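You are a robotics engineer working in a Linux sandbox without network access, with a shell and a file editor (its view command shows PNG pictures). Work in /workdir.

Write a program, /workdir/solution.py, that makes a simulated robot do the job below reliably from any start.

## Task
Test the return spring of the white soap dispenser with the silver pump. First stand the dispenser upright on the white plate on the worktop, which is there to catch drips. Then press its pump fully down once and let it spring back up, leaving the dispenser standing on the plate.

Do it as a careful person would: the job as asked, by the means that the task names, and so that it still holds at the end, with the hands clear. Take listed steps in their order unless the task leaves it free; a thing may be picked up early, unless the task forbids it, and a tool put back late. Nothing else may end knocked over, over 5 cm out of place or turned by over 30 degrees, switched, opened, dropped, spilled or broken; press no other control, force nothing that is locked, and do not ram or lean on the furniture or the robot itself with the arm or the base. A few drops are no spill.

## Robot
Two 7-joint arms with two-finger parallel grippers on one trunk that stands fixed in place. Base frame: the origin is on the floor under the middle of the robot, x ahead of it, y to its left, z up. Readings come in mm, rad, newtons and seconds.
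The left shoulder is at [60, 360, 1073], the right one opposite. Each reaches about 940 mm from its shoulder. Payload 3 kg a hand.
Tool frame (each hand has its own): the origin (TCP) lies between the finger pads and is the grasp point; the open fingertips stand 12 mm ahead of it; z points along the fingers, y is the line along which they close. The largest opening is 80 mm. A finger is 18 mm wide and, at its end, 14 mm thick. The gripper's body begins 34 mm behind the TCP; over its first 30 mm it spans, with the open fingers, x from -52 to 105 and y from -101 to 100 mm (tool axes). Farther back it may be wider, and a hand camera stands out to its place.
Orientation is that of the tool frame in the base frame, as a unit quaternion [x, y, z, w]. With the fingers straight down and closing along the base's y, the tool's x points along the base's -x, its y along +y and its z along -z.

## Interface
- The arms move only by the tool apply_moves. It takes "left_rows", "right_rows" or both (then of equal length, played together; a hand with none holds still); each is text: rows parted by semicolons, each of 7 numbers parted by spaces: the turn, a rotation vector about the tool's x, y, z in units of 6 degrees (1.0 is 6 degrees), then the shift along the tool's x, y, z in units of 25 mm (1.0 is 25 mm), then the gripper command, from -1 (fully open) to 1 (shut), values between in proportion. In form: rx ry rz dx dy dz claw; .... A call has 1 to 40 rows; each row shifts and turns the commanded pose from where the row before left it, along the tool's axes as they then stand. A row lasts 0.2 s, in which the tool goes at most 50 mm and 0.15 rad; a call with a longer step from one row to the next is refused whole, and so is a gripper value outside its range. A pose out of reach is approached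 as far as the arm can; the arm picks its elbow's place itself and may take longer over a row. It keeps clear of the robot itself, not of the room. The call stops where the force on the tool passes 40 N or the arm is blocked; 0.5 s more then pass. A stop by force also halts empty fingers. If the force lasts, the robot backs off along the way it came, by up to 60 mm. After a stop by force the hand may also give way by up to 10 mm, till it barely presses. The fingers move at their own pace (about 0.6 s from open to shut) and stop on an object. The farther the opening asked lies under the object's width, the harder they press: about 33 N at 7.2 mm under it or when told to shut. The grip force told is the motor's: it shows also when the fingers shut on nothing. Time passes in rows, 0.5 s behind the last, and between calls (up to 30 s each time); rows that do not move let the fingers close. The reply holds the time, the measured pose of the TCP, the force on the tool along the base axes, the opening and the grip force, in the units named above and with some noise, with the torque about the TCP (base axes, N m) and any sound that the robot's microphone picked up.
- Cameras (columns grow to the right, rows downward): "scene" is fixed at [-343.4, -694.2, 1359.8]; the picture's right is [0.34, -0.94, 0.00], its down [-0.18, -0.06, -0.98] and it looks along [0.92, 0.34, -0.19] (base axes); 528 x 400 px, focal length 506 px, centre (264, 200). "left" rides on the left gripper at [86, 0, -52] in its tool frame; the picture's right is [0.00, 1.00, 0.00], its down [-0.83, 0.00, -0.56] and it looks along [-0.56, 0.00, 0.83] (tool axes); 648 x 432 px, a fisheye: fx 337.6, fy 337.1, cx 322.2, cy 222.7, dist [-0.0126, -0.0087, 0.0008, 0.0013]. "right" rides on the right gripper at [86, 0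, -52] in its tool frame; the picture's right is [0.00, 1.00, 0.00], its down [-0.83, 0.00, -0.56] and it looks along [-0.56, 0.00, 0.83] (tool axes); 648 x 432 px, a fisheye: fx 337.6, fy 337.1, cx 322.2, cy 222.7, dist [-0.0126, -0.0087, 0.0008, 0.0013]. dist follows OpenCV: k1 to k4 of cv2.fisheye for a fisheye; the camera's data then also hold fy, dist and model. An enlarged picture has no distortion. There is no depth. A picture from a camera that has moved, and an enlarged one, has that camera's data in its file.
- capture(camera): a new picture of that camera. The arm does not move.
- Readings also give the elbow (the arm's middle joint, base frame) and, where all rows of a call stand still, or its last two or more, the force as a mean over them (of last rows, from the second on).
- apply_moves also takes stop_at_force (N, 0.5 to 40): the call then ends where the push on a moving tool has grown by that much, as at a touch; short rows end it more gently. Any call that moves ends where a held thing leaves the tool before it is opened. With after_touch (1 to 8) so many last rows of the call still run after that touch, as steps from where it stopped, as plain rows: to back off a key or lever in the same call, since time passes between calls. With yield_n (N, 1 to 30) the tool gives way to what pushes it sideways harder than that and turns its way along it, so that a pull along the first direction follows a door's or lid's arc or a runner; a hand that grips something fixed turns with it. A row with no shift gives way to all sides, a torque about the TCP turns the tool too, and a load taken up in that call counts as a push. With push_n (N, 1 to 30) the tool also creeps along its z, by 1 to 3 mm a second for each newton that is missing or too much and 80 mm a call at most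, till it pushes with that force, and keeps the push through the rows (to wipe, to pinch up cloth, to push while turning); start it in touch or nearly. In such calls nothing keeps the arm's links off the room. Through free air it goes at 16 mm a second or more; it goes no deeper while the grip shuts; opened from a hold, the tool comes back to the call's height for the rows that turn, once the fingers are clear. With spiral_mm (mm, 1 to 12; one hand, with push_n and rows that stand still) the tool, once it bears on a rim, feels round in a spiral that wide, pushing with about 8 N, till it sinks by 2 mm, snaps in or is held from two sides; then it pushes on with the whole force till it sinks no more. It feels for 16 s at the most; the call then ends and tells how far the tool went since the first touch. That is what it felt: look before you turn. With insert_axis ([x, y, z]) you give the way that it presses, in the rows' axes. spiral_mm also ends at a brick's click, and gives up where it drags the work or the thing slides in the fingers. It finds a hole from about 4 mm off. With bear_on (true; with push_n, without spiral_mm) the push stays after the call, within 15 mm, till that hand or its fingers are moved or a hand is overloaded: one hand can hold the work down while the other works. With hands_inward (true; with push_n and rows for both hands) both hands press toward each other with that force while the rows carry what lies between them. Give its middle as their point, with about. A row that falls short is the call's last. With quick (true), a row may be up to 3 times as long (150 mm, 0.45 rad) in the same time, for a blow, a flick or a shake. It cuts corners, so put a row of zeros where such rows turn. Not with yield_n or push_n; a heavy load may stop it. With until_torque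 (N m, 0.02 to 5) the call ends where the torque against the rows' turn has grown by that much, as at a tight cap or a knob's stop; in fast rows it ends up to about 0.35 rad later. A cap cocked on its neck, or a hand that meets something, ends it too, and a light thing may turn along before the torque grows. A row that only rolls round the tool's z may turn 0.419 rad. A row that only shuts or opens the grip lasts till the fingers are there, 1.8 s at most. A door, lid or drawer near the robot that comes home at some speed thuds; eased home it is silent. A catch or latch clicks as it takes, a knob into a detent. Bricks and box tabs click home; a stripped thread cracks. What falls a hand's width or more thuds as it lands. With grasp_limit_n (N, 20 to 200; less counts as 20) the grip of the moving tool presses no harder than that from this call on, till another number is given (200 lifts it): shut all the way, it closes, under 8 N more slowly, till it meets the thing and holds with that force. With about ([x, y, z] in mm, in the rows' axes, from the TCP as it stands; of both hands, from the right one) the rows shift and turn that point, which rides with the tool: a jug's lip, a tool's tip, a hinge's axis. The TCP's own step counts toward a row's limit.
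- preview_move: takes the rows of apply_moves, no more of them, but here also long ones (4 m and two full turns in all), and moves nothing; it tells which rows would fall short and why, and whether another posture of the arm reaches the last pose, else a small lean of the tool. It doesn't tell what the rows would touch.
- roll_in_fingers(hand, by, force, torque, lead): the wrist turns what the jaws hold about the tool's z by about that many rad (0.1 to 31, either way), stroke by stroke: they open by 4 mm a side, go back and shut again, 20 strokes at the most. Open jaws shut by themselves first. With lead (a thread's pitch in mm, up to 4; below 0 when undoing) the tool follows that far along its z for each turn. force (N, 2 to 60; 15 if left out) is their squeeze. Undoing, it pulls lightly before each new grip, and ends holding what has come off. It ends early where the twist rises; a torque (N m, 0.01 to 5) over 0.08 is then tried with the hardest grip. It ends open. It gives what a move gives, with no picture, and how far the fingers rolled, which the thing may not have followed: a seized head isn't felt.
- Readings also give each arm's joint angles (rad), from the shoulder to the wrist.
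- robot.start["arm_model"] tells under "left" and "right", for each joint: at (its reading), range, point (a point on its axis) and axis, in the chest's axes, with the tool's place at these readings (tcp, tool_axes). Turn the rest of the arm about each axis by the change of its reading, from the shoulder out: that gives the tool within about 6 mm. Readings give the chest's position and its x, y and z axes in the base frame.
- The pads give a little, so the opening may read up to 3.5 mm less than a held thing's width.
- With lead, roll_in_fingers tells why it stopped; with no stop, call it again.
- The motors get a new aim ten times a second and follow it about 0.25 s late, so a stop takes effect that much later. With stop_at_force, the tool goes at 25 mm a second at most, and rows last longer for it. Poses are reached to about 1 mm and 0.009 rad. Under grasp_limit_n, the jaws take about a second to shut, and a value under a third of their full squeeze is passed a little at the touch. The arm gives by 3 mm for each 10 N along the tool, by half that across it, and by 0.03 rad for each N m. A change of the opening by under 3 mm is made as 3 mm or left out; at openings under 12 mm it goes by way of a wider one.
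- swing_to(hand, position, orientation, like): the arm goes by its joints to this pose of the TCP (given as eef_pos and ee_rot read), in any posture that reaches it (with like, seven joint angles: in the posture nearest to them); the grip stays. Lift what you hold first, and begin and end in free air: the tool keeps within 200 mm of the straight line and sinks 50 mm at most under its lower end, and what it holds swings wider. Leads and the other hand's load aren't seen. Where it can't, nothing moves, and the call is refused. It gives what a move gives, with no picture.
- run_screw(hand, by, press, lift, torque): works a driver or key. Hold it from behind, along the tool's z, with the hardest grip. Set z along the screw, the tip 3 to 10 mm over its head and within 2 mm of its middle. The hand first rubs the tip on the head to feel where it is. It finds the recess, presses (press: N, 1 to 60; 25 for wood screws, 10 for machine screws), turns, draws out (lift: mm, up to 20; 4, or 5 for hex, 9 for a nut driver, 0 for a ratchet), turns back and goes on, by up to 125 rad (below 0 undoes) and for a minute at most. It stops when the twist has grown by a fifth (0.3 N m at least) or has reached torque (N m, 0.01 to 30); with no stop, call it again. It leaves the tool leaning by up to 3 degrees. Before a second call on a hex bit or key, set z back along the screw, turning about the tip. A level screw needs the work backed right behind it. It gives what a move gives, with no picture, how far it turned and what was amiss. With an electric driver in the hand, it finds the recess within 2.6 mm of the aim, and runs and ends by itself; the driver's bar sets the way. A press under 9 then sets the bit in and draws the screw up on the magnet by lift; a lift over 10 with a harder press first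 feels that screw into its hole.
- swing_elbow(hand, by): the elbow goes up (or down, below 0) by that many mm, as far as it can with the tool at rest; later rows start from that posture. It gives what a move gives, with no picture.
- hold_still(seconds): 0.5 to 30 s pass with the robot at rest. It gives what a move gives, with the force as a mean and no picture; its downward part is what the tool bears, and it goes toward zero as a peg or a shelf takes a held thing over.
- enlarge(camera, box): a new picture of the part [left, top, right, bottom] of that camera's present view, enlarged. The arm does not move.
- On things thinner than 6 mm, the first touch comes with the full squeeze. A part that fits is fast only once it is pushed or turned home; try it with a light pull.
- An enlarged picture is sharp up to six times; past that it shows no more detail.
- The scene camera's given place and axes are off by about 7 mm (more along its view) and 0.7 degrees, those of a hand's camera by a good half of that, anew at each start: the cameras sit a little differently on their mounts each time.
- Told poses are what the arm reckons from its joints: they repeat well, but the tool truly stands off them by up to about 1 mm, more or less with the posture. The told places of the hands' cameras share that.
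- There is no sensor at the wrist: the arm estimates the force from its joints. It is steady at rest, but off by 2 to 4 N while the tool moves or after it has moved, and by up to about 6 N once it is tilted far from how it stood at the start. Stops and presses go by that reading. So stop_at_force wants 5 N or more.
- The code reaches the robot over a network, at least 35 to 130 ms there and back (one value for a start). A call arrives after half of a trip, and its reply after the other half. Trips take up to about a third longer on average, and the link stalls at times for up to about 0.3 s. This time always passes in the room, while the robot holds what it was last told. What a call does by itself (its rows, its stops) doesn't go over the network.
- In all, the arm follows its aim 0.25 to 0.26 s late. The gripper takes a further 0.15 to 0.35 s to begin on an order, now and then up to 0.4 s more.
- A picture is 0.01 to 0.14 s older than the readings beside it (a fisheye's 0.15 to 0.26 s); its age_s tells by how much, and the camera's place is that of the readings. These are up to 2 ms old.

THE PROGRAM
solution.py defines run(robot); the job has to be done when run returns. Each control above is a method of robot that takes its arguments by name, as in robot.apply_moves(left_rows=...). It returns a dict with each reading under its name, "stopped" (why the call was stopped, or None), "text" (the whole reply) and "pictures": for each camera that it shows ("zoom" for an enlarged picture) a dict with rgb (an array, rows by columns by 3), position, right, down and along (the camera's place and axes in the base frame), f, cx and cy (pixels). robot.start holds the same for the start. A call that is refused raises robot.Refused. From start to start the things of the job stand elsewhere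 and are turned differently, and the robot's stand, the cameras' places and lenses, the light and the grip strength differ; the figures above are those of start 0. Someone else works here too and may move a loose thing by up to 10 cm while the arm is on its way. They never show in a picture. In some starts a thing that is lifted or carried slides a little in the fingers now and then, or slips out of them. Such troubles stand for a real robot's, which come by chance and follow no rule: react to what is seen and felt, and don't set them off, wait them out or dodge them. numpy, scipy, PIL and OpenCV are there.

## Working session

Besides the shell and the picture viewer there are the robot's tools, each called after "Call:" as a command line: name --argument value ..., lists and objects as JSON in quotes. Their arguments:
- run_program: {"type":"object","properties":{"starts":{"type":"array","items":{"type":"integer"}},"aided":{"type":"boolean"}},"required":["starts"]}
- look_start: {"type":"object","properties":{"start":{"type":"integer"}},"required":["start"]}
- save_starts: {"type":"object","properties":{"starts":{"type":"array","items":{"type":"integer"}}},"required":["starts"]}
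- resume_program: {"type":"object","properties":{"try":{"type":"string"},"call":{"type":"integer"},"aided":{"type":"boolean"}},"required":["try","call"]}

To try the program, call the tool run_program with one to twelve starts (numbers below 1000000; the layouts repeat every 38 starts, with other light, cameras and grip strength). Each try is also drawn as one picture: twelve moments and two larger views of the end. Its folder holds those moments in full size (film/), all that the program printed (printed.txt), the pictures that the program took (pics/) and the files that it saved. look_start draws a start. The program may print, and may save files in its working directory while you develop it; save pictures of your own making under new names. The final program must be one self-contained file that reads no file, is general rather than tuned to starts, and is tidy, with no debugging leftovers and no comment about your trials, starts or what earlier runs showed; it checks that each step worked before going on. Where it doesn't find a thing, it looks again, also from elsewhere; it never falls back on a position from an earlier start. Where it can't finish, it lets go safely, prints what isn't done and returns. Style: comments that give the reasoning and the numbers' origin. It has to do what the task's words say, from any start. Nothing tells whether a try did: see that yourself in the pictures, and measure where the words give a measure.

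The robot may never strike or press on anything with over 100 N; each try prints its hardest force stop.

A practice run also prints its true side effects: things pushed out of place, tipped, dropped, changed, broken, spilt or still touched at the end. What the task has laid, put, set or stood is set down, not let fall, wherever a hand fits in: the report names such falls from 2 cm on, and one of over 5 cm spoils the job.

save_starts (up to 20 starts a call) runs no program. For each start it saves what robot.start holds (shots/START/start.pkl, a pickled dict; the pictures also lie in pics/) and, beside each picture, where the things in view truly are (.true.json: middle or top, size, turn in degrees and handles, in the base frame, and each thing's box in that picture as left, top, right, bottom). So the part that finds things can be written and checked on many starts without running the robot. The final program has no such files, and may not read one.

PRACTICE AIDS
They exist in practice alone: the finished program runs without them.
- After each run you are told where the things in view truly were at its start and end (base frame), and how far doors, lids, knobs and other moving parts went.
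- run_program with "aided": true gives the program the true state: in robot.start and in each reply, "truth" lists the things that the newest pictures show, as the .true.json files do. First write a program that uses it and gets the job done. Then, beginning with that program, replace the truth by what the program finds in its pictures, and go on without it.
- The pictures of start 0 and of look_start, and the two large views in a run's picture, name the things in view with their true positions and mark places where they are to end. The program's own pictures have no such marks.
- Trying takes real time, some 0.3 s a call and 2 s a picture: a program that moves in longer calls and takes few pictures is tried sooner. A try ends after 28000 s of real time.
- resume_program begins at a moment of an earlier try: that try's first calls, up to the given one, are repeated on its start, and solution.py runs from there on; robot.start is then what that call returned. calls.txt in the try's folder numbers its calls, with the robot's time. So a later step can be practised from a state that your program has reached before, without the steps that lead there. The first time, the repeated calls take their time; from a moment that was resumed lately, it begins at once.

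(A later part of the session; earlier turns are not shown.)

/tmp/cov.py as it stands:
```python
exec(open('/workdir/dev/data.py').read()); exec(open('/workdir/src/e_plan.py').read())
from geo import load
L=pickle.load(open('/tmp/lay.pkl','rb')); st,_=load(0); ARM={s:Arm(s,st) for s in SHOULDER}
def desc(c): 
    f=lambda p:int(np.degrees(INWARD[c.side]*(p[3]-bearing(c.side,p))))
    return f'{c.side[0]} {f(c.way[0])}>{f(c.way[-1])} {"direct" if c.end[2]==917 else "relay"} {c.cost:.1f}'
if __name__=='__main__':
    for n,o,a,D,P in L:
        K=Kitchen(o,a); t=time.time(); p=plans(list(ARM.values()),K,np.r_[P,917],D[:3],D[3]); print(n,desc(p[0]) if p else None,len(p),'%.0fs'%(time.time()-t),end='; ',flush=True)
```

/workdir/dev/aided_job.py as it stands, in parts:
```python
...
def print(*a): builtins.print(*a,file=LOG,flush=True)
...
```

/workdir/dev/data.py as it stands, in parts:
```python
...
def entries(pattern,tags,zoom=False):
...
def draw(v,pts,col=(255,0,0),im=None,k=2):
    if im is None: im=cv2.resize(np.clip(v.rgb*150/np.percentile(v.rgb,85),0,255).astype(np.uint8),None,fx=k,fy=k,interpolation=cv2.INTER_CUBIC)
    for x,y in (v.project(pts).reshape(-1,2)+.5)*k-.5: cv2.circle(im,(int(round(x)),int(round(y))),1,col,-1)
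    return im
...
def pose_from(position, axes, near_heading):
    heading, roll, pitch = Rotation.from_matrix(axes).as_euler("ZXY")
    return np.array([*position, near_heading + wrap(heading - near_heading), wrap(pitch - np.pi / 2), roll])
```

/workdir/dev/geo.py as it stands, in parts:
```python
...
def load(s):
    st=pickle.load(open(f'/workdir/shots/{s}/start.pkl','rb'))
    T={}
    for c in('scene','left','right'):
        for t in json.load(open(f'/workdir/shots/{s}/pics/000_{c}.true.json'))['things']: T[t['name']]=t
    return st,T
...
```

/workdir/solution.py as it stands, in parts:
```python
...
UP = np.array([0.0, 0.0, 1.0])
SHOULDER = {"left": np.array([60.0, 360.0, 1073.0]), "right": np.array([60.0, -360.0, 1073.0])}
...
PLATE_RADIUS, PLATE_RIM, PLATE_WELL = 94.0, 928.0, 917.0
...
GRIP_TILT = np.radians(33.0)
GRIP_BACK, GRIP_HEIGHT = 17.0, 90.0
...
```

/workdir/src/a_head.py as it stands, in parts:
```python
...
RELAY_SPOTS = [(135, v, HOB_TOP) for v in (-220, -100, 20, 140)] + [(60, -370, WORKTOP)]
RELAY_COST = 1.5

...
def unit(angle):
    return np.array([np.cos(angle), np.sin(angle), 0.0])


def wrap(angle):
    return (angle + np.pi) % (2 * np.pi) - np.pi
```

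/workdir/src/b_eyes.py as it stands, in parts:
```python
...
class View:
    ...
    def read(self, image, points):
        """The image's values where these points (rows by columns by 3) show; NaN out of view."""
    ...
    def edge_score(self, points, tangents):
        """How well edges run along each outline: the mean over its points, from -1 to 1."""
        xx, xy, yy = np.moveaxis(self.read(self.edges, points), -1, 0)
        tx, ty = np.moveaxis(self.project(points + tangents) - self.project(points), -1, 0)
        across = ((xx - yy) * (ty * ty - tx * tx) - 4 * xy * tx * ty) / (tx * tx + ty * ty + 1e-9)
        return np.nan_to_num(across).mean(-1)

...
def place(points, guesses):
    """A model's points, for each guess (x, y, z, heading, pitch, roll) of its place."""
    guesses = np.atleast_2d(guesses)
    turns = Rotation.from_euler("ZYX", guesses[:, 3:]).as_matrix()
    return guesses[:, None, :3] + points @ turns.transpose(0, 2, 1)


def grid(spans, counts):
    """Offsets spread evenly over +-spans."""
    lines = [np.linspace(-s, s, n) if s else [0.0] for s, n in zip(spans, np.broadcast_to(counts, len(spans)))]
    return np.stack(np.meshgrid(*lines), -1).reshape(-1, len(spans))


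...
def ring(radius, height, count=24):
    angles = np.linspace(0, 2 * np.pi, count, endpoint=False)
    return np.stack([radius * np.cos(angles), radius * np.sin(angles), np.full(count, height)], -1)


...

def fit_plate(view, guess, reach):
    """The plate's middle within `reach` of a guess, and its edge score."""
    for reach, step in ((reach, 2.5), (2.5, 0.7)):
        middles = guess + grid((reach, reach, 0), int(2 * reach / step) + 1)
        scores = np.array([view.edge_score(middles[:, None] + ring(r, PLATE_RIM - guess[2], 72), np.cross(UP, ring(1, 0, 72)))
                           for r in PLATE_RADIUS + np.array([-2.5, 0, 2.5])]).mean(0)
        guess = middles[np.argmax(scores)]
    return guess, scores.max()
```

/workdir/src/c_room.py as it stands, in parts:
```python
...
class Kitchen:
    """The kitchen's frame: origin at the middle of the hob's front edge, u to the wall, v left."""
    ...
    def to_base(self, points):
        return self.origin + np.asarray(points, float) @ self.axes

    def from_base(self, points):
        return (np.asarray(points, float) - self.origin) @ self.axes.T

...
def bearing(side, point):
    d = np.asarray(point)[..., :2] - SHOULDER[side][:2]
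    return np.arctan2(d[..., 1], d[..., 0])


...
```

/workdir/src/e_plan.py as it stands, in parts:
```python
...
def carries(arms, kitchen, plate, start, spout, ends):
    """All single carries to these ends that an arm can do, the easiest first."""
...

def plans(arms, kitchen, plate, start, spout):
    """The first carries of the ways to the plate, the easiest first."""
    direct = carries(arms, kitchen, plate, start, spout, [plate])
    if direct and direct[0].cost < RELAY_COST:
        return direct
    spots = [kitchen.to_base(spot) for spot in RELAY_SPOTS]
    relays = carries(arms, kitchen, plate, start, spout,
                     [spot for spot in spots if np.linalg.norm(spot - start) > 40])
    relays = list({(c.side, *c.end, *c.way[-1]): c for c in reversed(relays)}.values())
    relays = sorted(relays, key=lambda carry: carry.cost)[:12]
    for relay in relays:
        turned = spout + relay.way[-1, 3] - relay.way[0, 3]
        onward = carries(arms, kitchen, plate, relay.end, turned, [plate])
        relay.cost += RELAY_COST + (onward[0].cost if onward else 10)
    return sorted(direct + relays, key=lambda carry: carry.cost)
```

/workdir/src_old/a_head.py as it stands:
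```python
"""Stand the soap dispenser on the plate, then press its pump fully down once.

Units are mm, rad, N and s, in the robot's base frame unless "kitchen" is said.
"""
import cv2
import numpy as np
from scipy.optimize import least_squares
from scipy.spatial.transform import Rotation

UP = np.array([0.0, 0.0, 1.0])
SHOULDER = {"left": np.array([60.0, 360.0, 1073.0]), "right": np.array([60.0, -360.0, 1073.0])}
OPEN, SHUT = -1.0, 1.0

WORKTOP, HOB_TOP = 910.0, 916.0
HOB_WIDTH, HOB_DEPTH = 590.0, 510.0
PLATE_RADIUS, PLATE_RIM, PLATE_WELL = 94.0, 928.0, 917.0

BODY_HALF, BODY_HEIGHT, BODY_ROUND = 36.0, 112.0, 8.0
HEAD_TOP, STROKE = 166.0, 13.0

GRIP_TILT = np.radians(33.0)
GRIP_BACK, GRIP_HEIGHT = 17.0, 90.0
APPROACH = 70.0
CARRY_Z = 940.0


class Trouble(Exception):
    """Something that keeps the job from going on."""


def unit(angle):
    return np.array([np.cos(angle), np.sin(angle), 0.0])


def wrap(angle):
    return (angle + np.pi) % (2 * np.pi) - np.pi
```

View /workdir/start0/pics/000_scene.png

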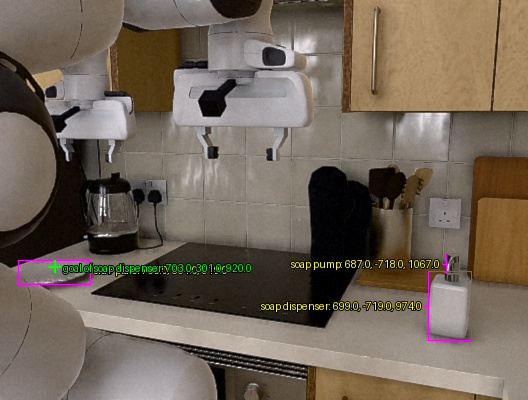

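```bash
cd /workdir; ls runs runs/* | head -60; python -c "
import pickle,numpy as np
exec(open('/workdir/dev/data.py').read())
L=pickle.load(open('/tmp/lay.pkl','rb'))
for n,o,a,D,P in L:
    K=Kitchen(o,a); print(n,np.round(o[:2]),round(np.degrees(a)),'D',K.from_base(D[:3]).round(),round(np.degrees(wrap(D[3]-a))),'P',K.from_base([*P,917]).round()[:2])
"; cp /tmp/lay.pkl /tmp/cov.py dev/
```

```text
runs:
003_start1
004_start0
005_start0
006_start1
006_start2
007_start0
007_start1
007_start13
007_start18
007_start21
007_start22
007_start5
007_start9
008_start22
009_start1

runs/003_start1:
calls.txt
film
film.png
pics
printed.txt
solution.py

runs/004_start0:
calls.txt
film
film.png
pics
printed.txt
solution.py

runs/005_start0:
calls.txt
elbow.pkl
film
film.png
pics
printed.txt
solution.py

runs/006_start1:
calls.txt
film
film.png
log.pkl
pics
printed.txt
solution.py

runs/006_start2:
calls.txt
film
film.png
log.pkl
pics
printed.txt
solution.py

shot0 [ 623. -175.] 0 D [  76. -544.  910.] 173 P [ 80. 476.]
shot1 [ 521. -127.] 0 D [ 144. -477.  910.] -99 P [ 16. 489.]
shot2 [529. 352.] 45 D [ -47. -384.  910.] -62 P [ 70. 527.]
shot3 [529. 281.] 45 D [ -11. -386.  910.] 18 P [139. 477.]
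shot4 [ 571. -179.] 1 D [ 166. -586.  910.] -105 P [145. 402.]
shot5 [533. 281.] 45 D [ -30. -458.  910.] -35 P [ 34. 557.]
shot6 [ 571. -179.] 0 D [ 108. -550.  910.] 10 P [ 70. 509.]
shot7 [ 625. -175.] 0 D [ 113. -503.  910.] -60 P [ 41. 525.]
shot8 [ 573. -177.] 0 D [ 149. -485.  910.] -62 P [102. 383.]
shot9 [529. 285.] 45 D [  81. -422.  910.] -55 P [ 81. 385.]
shot10 [527. 281.] 45 D [ 180. -354.  910.] -96 P [ 64. 569.]
shot11 [494. 319.] 45 D [ -22. -541.  910.] -69 P [ 17. 517.]
shot12 [567. 321.] 46 D [  82. -398.  910.] -55 P [ 91. 516.]
shot13 [ 521. -125.] -1 D [  95. -362.  910.] 153 P [108. 582.]
shot14 [ 627. -175.] 0 D [ 160. -444.  910.] -159 P [ 34. 401.]
shot15 [ 623. -175.] 0 D [  62. -546.  910.] 140 P [ 12. 444.]
shot16 [ 523. -177.] 0 D [ -18. -444.  910.] -96 P [ -5. 427.]
shot17 [ 623. -223.] -1 D [ 166. -438.  910.] 107 P [  3. 366.]
shot18 [ 621. -179.] 0 D [  -4. -582.  910.] 154 P [105. 504.]
shot19 [ 573. -233.] 0 D [ 120. -447.  910.] -20 P [ -7. 412.]
shot20 [531. 277.] 45 D [  98. -401.  910.] -65 P [ 88. 459.]
shot21 [ 521. -181.] 0 D [ 141. -484.  910.] 163 P [ 68. 497.]
shot22 [ 525. -125.] 0 D [ 200. -366.  910.] -83 P [144. 572.]
shot23 [ 615. -227.] -1 D [ 131. -432.  910.] 124 P [ 39. 454.]
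shot24 [ 525. -231.] 0 D [   0. -380.  910.] 150 P [135. 438.]
shot25 [ 573. -181.] 0 D [  66. -515.  910.] -180 P [135. 554.]
shot26 [ 521. -233.] 0 D [  29. -432.  910.] 69 P [ 96. 431.]
shot27 [ 523. -131.] 0 D [  53. -395.  910.] 52 P [ 30. 429.]
```

```bash
cd /workdir; python - <<'E'
s=open('src/e_plan.py').read()
a=s.index('def plans(')
s=s[:a]+'''def plans(arms, kitchen, plate, start, spout):
    """The first carries of the ways to the plate, the easiest first."""
    found = carries(arms, kitchen, plate, start, spout, [plate])
    best = found[0].cost if found else np.inf
    if best < RELAY_COST:
        return found
    spots = [kitchen.to_base(spot) for spot in RELAY_SPOTS]
    onward = {}
    for relay in carries(arms, kitchen, plate, start, spout,
                         [spot for spot in spots if np.linalg.norm(spot - start) > 40]):
        relay.cost += RELAY_COST
        turned = wrap(spout + relay.way[-1, 3] - relay.way[0, 3])
        state = (*relay.end, round(turned / 0.3))
        if state not in onward and relay.cost < best:
            rest = carries(arms, kitchen, plate, relay.end, turned, [plate])
            onward[state] = rest[0].cost if rest else DEAD_END_COST
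        relay.cost += onward.get(state, DEAD_END_COST)
        best = min(best, relay.cost)
        found.append(relay)
    return sorted(found, key=lambda carry: carry.cost)
'''
open('src/e_plan.py','w').write(s)
s=open('src/a_head.py').read()
s=s.replace("RELAY_COST = 1.5","RELAY_COST, DEAD_END_COST = 1.5, 10.0")
open('src/a_head.py','w').write(s)
E
sed -i 's#/tmp/lay.pkl#/workdir/dev/lay.pkl#' dev/cov.py; OMP_NUM_THREADS=1 python dev/cov.py
```

```text
shot0 r -68>-15 direct 0.9 3 0s; shot1 r 13>45 direct 0.7 3 0s; shot2 l -7>-41 direct 2.5 63 1s; shot3 r 37>20 relay 3.4 87 5s; shot4 r 16>20 direct 0.3 4 0s; shot5 l -39>-67 direct 2.4 56 2s; shot6 r 41>20 direct 0.2 6 0s; shot7 r 56>20 direct 0.6 6 0s; shot8 r 53>45 direct 0.2 9 0s; shot9 l -11>-40 relay 4.1 46 4s; shot10 l -53>-67 direct 2.1 75 3s; shot11 r 47>20 relay 4.2 84 6s; shot12 l -8>-41 direct 2.2 42 0s; shot13 r 76>20 relay 3.4 50 2s; shot14 r -50>-40 direct 0.7 4 0s; shot15 r 81>20 direct 0.2 4 0s; shot16 r 25>20 direct 0.4 11 0s; shot17 r 39>20 direct 0.2 6 0s; shot18 r -81>-40 relay 2.9 62 3s; shot19 r 98>45 direct 0.3 12 0s; shot20 l 0>46 relay 4.2 51 3s; shot21 r 101>45 direct 0.2 4 0s; shot22 r 18>20 relay 3.0 63 2s; shot23 r 57>20 direct 0.2 4 0s; shot24 r 90>45 direct 0.2 10 0s; shot25 r -61>-40 relay 3.4 30 1s; shot26 r 102>45 direct 0.2 8 0s; shot27 r 71>20 direct 0.2 7 0s; 
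```

```bash
cd /workdir; cat > dev/cov2.py <<'E'
import sys
__name__='x'
exec(open('/workdir/dev/cov.py').read())
rng=np.random.default_rng(int(sys.argv[1])); bad=[]; costs=[]
for n,o,a,D,P in L:
    K=Kitchen(o,a)
    for k in range(2):
        while True:
            d=D[:3]+rng.uniform(50,100)*unit(rng.uniform(0,7)); u,v,_=K.from_base(d)
            if u>-55 and v<-335 and u<240: break
        p=plans(list(ARM.values()),K,np.r_[P,917],d,D[3])
        c=p[0].cost if p else 99; costs.append(c)
        if c>5: print(n,round(np.degrees(a)),K.from_base(d).round(),d.round(),'dist',round(np.linalg.norm(d-SHOULDER['right'])),'spout in',round(np.degrees(wrap(D[3]-bearing('right',d)))),desc(p[0]) if p else None,flush=True)
print(np.percentile(costs,[25,50,75,90]).round(1))
E
export OMP_NUM_THREADS=1; (python dev/cov2.py 1 > /tmp/c1.txt &) ; python dev/cov2.py 2; sleep 15; cat /tmp/c1.txt
```

```text
shot0 0 [ 149. -490.  910.] [ 772. -665.  910.] dist 791 spout in -164 None
shot10 45 [ 212. -443.  910.] [990. 118. 910.] dist 1058 spout in -78 None
shot10 45 [ 169. -433.  910.] [952.  95. 910.] dist 1014 spout in -78 None
shot18 0 [  47. -560.  910.] [ 668. -739.  910.] dist 735 spout in -174 r 97>71 relay 11.9
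shot18 0 [  58. -559.  910.] [ 679. -739.  910.] dist 744 spout in -175 r 96>71 relay 12.9
shot21 0 [ 190. -545.  910.] [ 713. -726.  910.] dist 766 spout in -168 None
shot25 0 [ 160. -485.  910.] [ 733. -666.  910.] dist 757 spout in -156 None
[ 0.2  1.1  3.6 12.4]
shot0 0 [ 147. -517.  910.] [ 769. -692.  910.] dist 800 spout in -162 None
shot0 0 [ 130. -524.  910.] [ 753. -699.  910.] dist 788 spout in -161 None
shot10 45 [ 193. -410.  910.] [953. 128. 910.] dist 1031 spout in -80 None
shot10 45 [ 181. -438.  910.] [964.  99. 910.] dist 1027 spout in -78 None
shot12 46 [ 128. -479.  910.] [998.  77. 910.] dist 1047 spout in -34 None
shot18 0 [  79. -543.  910.] [ 700. -722.  910.] dist 753 spout in -176 None
shot18 0 [  33. -498.  910.] [ 654. -678.  910.] dist 693 spout in -178 r 93>71 relay 11.6
shot21 0 [ 165. -549.  910.] [ 689. -729.  910.] dist 747 spout in -167 None
[ 0.2  1.1  3.6 99. ]
```

```bash
cd /workdir; for r in 007_start0 007_start5 007_start22; do echo $r; grep -E "^[0-9]+ (press|hover|prepress|release) |PRESS" runs/$r/log.txt | sed -E 's/el \[[^]]*\]//; s/gap [^|]*//; s/P \[[^]]*\]//' | cut -c1-150; done | head -64; grep -h -B2 -A1 MOVED runs/00[67]*/log.txt | sed -E 's/F .*\| / /' | cut -c1-140
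```

```text
007_start0
007_start5
PRESS 0.362636149824253 [ 166.    701.   1095.      1.83    1.31    0.  ]
59 prepress 69.2 l [171.0, 681.5, 1153.2] F [-0.7, 0.0, -1.2] | D [166.0, 701.0, 981.0] -135.0 0  pump -0.0  
60 prepress 71.4 l [165.4, 701.2, 1104.6] F [-0.3, 1.6, 1.6] | D [166.0, 701.0, 981.0] -135.0 0  pump -0.0  
61 prepress 72.4 l [165.4, 701.2, 1104.7] F [-0.1, 1.9, 1.7] | D [166.0, 701.0, 981.0] -135.0 0  pump -0.0  
63 press 73.6 l [165.8, 701.0, 1103.1] F [-1.0, 0.9, 1.3] | D [166.0, 701.0, 981.0] -135.0 0  pump -0.0  
64 press 74.8 l [165.8, 701.2, 1101.6] F [0.2, 1.2, 1.7] | D [166.0, 701.0, 981.0] -135.0 0  pump -0.0  
65 press 75.9 l [165.7, 701.0, 1099.4] F [0.4, 1.0, 2.7] | D [166.0, 701.0, 981.0] -135.0 0  pump -0.0  
66 press 77.1 l [165.7, 701.2, 1097.4] F [0.5, 1.5, 2.7] | D [166.0, 701.0, 981.0] -135.0 0  pump -0.0  
67 press 78.2 l [165.8, 701.3, 1096.3] F [0.4, 1.8, 4.5] | D [166.0, 701.0, 981.0] -135.0 0  pump 1.0  
68 press 79.4 l [165.7, 701.2, 1095.1] F [-0.1, 1.4, 6.0] | D [166.0, 701.0, 981.0] -135.0 0  pump 2.2  
69 press 80.5 l [165.7, 701.3, 1094.0] F [-0.6, 1.9, 7.2] | D [166.0, 701.0, 981.0] -135.0 0  pump 3.3  
70 press 81.7 l [165.9, 701.2, 1092.4] F [0.3, 1.3, 8.7] | D [166.0, 701.0, 981.0] -135.0 0  pump 4.7  
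71 press 82.8 l [165.8, 701.4, 1091.4] F [-0.5, 0.9, 9.6] | D [166.0, 701.0, 981.0] -135.0 0  pump 5.8  
72 press 84.0 l [165.7, 701.3, 1089.8] F [-1.4, 0.4, 11.2] | D [166.0, 702.0, 981.0] -135.0 0  pump 7.3  
73 press 85.2 l [165.8, 701.2, 1089.2] F [-1.8, 0.4, 12.2] | D [166.0, 702.0, 981.0] -135.0 0  pump 8.0  
74 press 86.3 l [165.9, 701.4, 1087.9] F [-2.5, -0.4, 13.5] | D [166.0, 702.0, 981.0] -135.0 0  pump 9.1  
75 press 87.5 l [166.1, 701.2, 1086.5] F [-2.9, -0.1, 15.6] | D [166.0, 702.0, 981.0] -135.0 0  pump 10.6  
76 press 88.6 l [165.7, 701.3, 1085.4] F [-2.8, -0.4, 17.0] | D [166.0, 702.0, 981.0] -135.0 0  pump 11.8  
77 press 89.8 l [165.9, 701.3, 1084.2] F [-3.2, -0.2, 18.8] | D [166.0, 702.0, 981.0] -135.0 0  pump 12.9  
78 press 90.9 l [166.0, 701.3, 1084.1] F [-3.6, -0.7, 21.8] | D [166.0, 702.0, 981.0] -135.0 0  pump 13.0  
79 press 92.1 l [166.0, 701.3, 1084.0] F [-4.4, -1.2, 26.4] | D [166.0, 702.0, 981.0] -135.0 0  pump 13.0  
81 release 96.5 l [165.3, 701.1, 1105.2] F [-1.2, 0.3, -2.0] | D [166.0, 702.0, 981.0] -135.0 0  pump -0.0  
007_start22
9 to_standoff 13.1 r [710.4, -633.9, 1126.0]  D [699.0, -719.0, 974.0] -97.0 0 P [703.0, 301.0, 919.0] pump -0.0  
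12 to_pre 15.3 r [707.9, -644.3, 1038.4]  D [717.0, -771.0, 974.0] -99.0 0 P [703.0, 301.0, 919.0] pump -0.0  
MOVED
14 pre 17.4 r [709.1, -634.3, 1125.1]  D [717.0, -771.0, 974.0] -99.0 0 P [703.0, 301.0, 919.0] pump -0.0  
--
9 to_standoff 12.2 r [572.5, -563.1, 1125.4]  D [612.0, -488.0, 974.0] -118.0 0 P [634.0, 456.0, 919.0] pump -0.0  
12 to_pre 14.3 r [576.5, -555.1, 1038.0]  D [671.0, -482.0, 974.0] -117.0 0 P [634.0, 456.0, 919.0] pump -0.0  
MOVED
14 pre 16.4 r [572.0, -563.3, 1125.1]  D [671.0, -482.0, 974.0] -117.0 0 P [634.0, 456.0, 919.0] pump -0.0  
--
9 to_standoff 16.6 l [750.5, -79.4, 1124.4]  D [834.0, -65.0, 974.0] 100.0 0 P [166.0, 701.0, 919.0] pump -0.0  
12 to_pre 18.7 l [759.4, -77.6, 1038.2]  D [826.0, 26.0, 974.0] 99.0 0 P [166.0, 701.0, 919.0] pump -0.0  
MOVED
14 pre 20.7 l [749.9, -80.0, 1125.0]  D [826.0, 26.0, 974.0] 99.0 0 P [166.0, 701.0, 919.0] pump -0.0  
--
9 to_standoff 16.8 l [803.7, 62.9, 1125.7]  D [886.0, 46.0, 974.0] 80.0 0 P [313.0, 614.0, 919.0] pump -0.0  
12 to_pre 19.0 l [811.8, 58.3, 1037.5]  D [908.0, 131.0, 974.0] 80.0 0 P [313.0, 614.0, 919.0] pump -0.0  
MOVED
14 pre 21.1 l [802.1, 61.3, 1125.3]  D [908.0, 131.0, 974.0] 80.0 0 P [313.0, 614.0, 919.0] pump -0.0  
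```

```bash
cd /workdir; python - <<'E'
s=open('src/b_eyes.py').read()
a=s.index('def fit_plate(')
s=s[:a]+'''def fit_plate(view, guess, reach):
    """The middle of the plate's well within `reach` of a guess, and its edge score."""
    out = ring(1, 0, 120)
    toward = (view.position - guess) * (1, 1, 0)
    rim = PLATE_RADIUS * out + np.outer(PLATE_RIM - PLATE_WELL - 3 * (out @ toward / np.linalg.norm(toward)).clip(0), UP)
    guess = np.array([guess[0], guess[1], PLATE_WELL])
    for reach, step in ((reach, 2.2), (2.2, 0.7)):
        middles = guess + grid((reach, reach, 0), int(2 * reach / step) + 1)
        scores = view.edge_score(middles[:, None] + rim, np.cross(UP, out))
        guess = middles[np.argmax(scores)]
    return guess, scores.max()


def foot_drop(view, guess):
    """How far under its guessed place the held dispenser's near foot edge shows; None if it doesn't."""
    drops = np.arange(-8, 16, 0.25)
    edge = place(np.linspace((-33.5, -24, 2.2), (-33.5, 24, 2.2), 24), guess)
    profile = view.read(view.log, edge - drops[:, None, None] * UP).reshape(len(drops), 4, 6, 3).mean(2)
    steps = np.nan_to_num(np.median(np.linalg.norm(profile[4:] - profile[:-4], axis=-1), axis=1))
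    if steps.max() < 0.08:
        return None
    first = np.argmax(steps >= 0.08)
    return drops[2 + first + np.argmax(steps[first:first + 12])]
'''
open('src/b_eyes.py','w').write(s)
E
cat > dev/t_slide.py <<'E'
exec(open('/workdir/dev/data.py').read())
out={}
for e in entries('00[67]*',('shut','lifted','carry','down')):
    r=e['read']; s=e['side']; p=pose_from(np.array(r[s+'_eef_pos']),Rotation.from_quat(r[s+'_ee_rot']).as_matrix(),0)
    g=np.r_[p[:3]+GRIP_BACK*unit(p[3])-GRIP_HEIGHT*UP,p[3],0,0]
    d=foot_drop(e['view'],g); out.setdefault(e['name'],[]).append(f"{e['tag'][0]}{d}")
for k,v in out.items(): print(k,' '.join(v))
E
python dev/t_slide.py
```

```text
006_start1 s-1.0 lNone cNone cNone
006_start2 s0.0 l2.0 c-1.25 c0.25 c0.5 c1.25 c1.5 c0.25 c0.25 c1.5 c3.25 d-1.5
007_start1 s-1.25 l2.75 c0.75 c0.0 c-1.75 c-0.25 c1.75 c0.75 c2.75 c0.25
007_start13 s-1.0 l1.25 c-0.75 c-1.0 c-0.75 d-2.75 s-2.75 l-1.0 c-0.25 c0.5 c1.0 c0.25 d-1.25
007_start18 s-3.25 l-2.5 c0.75 c1.0 c-2.0 c-1.75 c-1.25 c-1.0 d-1.5 s0.5 l0.5 c0.5 c0.75 c0.5 d-1.25
007_start21 s-2.75 l-1.5 c-2.75 c-2.25 c-3.5 c-4.0 c-2.25 c-4.25 c-2.5 c-3.0 d-4.0
007_start22 s1.25 l0.25 c1.0 c2.25 c2.0 c1.75 d0.75
007_start5 s-1.75 l-3.25 c-0.75 c-0.75 c-0.5 c0.25 c-1.5 c-2.75 c-2.75 c-1.5 d-5.0
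007_start9 s-0.75 l0.5 c-0.25 c1.0 c0.25 c0.0 c0.25 c-2.0 c-0.25 d-2.0
```

```bash
cd /workdir; cat > dev/t_slide.py <<'E'
exec(open('/workdir/dev/data.py').read())
out={}
for e in entries('00[67]*',('shut','lifted','carry','down')):
    r=e['read']; s=e['side']; p=pose_from(np.array(r[s+'_eef_pos']),Rotation.from_quat(r[s+'_ee_rot']).as_matrix(),0)
    g=p-(0,0,0,0,GRIP_TILT,0); g[:3]=place(np.array([[GRIP_BACK,0,-GRIP_HEIGHT]]),g)[0,0]
    d=foot_drop(e['view'],g); out.setdefault(e['name'],[]).append(f"{e['tag'][0]}{d}({g[2]-e['D'][2]:.0f})")
for k,v in out.items(): print(k,' '.join(v))
E
python dev/t_slide.py
```

```text
006_start1 s-1.25(0) lNone(31) cNone(31) cNone(50)
006_start2 s0.0(0) l2.0(-0) c-1.0(-0) c0.25(0) c0.5(-0) c1.25(0) c1.5(-0) c0.5(-0) c0.0(0) c2.0(0) c3.25(1) d-1.5(-0)
007_start1 s-1.25(0) l2.75(-0) c1.0(1) c-0.25(0) c-1.5(0) c0.0(0) c2.0(1) c0.75(1) c2.75(1) c0.25(1)
007_start13 s-1.0(-0) l1.25(-1) c-1.0(-0) c-1.0(-1) c-0.75(-0) d-2.5(-0) s-2.75(0) l-1.0(1) c-0.25(-0) c0.5(0) c1.0(-1) c0.5(-0) d-1.0(-0)
007_start18 s-3.25(-1) l-2.75(-1) c1.0(-1) c-0.5(-0) c-1.75(-1) c-1.75(-1) c-1.5(-1) c-0.75(-2) d-1.25(-1) s0.5(-0) l0.5(-0) c0.5(-1) c1.0(0) c0.5(-0) d-1.25(0)
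007_start21 s-2.75(-1) l-1.25(-1) c-2.5(-0) c-2.25(-1) c-3.5(-1) c-4.0(-1) c-2.5(-0) c-4.25(-0) c-2.5(-0) c-2.75(-0) d-4.0(-0)
007_start22 s1.25(0) l1.5(0) c1.0(1) c2.5(1) c2.25(0) c1.75(-0) d0.75(1)
007_start5 s-1.75(-1) l-3.5(-0) c-0.75(-1) c-0.75(-1) c-0.5(-0) c0.0(-1) c-1.5(-1) c-2.75(-1) c-2.75(-0) c-3.5(-0) d-5.0(-1)
007_start9 s-0.75(0) l0.5(0) c0.0(-0) c1.0(-0) c0.25(0) c0.0(-0) c0.25(1) c-2.0(-0) c-0.25(0) d-2.0(-0)
```

```bash
cd /workdir; cat > dev/t_slide2.py <<'E'
exec(open('/workdir/dev/data.py').read())
ims=[]
for e in entries('007_start[15]',('shut','lifted','carry','down')):
    r=e['read']; s=e['side']; p=pose_from(np.array(r[s+'_eef_pos']),Rotation.from_quat(r[s+'_ee_rot']).as_matrix(),0)
    g=p-(0,0,0,0,GRIP_TILT,0); g[:3]=place(np.array([[GRIP_BACK,0,-GRIP_HEIGHT]]),g)[0,0]
    d=foot_drop(e['view'],g); edge = place(np.linspace((-33.5, -24, 2.2), (-33.5, 24, 2.2), 5), g)
    im=draw(e['view'],edge,k=1); im=draw(e['view'],edge-d*UP,(0,255,0),im,k=1); ims.append(im[330:,130:520])
    if len(ims)==3: full=im
ims=ims[:21]; ims+=[ims[0]*0]*(-len(ims)%3)
sheet=np.vstack([np.hstack(ims[i:i+3]) for i in range(0,len(ims),3)])
cv2.imwrite('/tmp/s.png',sheet[...,::-1]); cv2.imwrite('/tmp/s2.png',full[...,::-1])
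E
python dev/t_slide2.py
```

```text
(no output)
```

View /tmp/s.png

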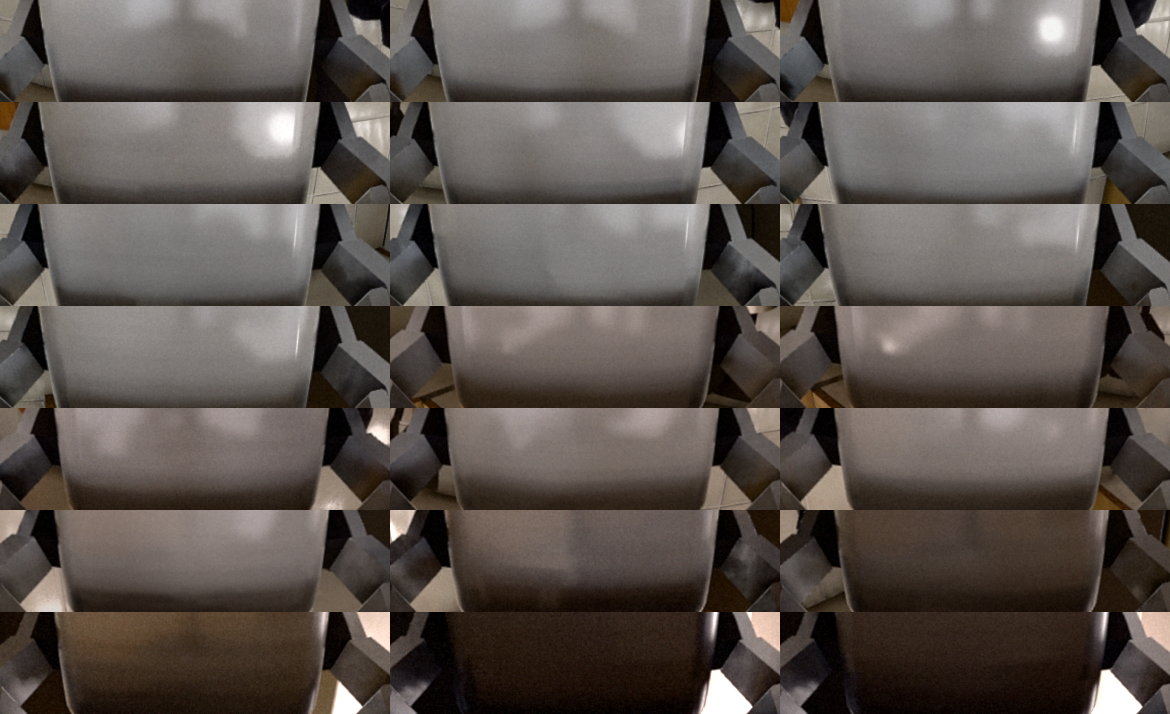

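View /tmp/s2.png

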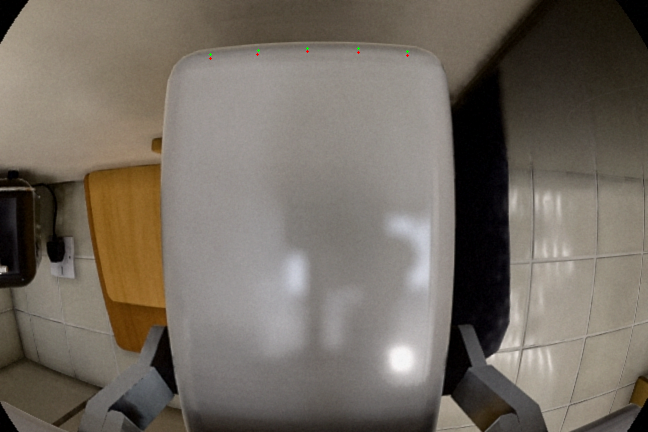

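```bash
cd /workdir; sed -i 's/im\[330:,130:520\]/im[0:90,130:520]/' dev/t_slide2.py; python dev/t_slide2.py
```

```text
(no output)
```

View /tmp/s.png

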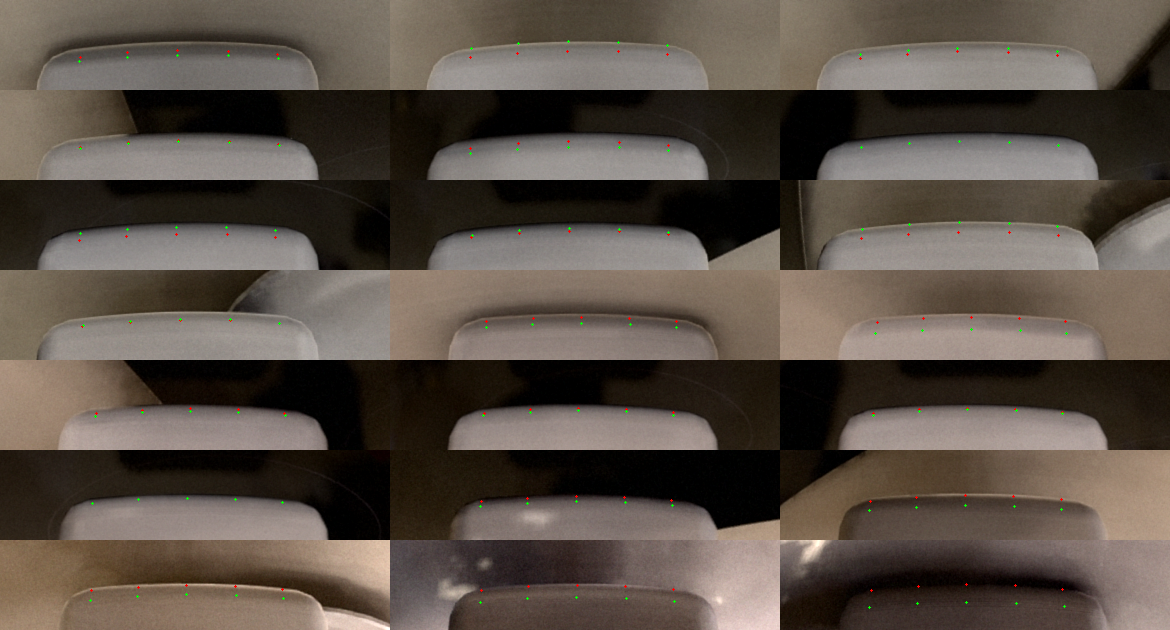

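```bash
cd /workdir; python - <<'E'
s=open('src/b_eyes.py').read()
a=s.index('def foot_drop(')
s=s[:a]+'''def foot_drop(view, guess):
    """How far under its guessed place the held dispenser's near foot edge shows; None if it doesn't."""
    drops = np.arange(-6, 16, 0.25)
    edge = place(np.linspace((-33.5, -24, 2.2), (-33.5, 24, 2.2), 48), guess)
    profile = view.read(view.log, edge - drops[:, None, None] * UP).reshape(len(drops), 6, 8, 3).mean(2)
    steps = np.nan_to_num(np.median(np.linalg.norm(profile[4:] - profile[:-4], axis=-1), axis=1))
    return drops[2 + np.argmax(steps)] if steps.max() > 0.08 else None
'''
open('src/b_eyes.py','w').write(s)
E
python dev/t_slide.py | sed -E 's/\([-0-9]*\)//g'
```

```text
006_start1 s2.25 lNone cNone cNone
006_start2 s2.75 l2.25 c2.5 c2.5 c2.5 c2.75 c2.75 c2.5 c2.5 c3.5 c3.5 d3.0
007_start1 s2.75 l3.0 c3.0 c2.25 c2.5 c2.25 c3.0 c2.0 c3.25 c2.75
007_start13 s2.75 l1.25 c1.5 c1.75 c1.75 d1.5 s1.75 l1.5 c2.25 c3.0 c3.25 c3.5 d3.25
007_start18 s0.75 l1.0 c1.0 c1.0 c-0.25 c0.25 c0.5 c0.75 d1.25 s3.0 l3.0 c2.75 c3.0 c2.75 d3.0
007_start21 s0.5 l-1.25 c-0.5 c0.0 c-0.5 c-0.25 c0.25 c-0.25 c-0.25 c0.25 d0.25
007_start22 s4.0 l4.0 c4.0 c3.25 c3.5 c3.25 d3.5
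007_start5 s1.0 l1.25 c1.25 c1.25 c0.75 c0.75 c0.25 c-0.25 c0.75 c0.75 d-0.25
007_start9 s2.75 l2.75 c2.5 c2.0 c1.75 c2.0 c2.5 c1.5 c2.75 d2.75
```

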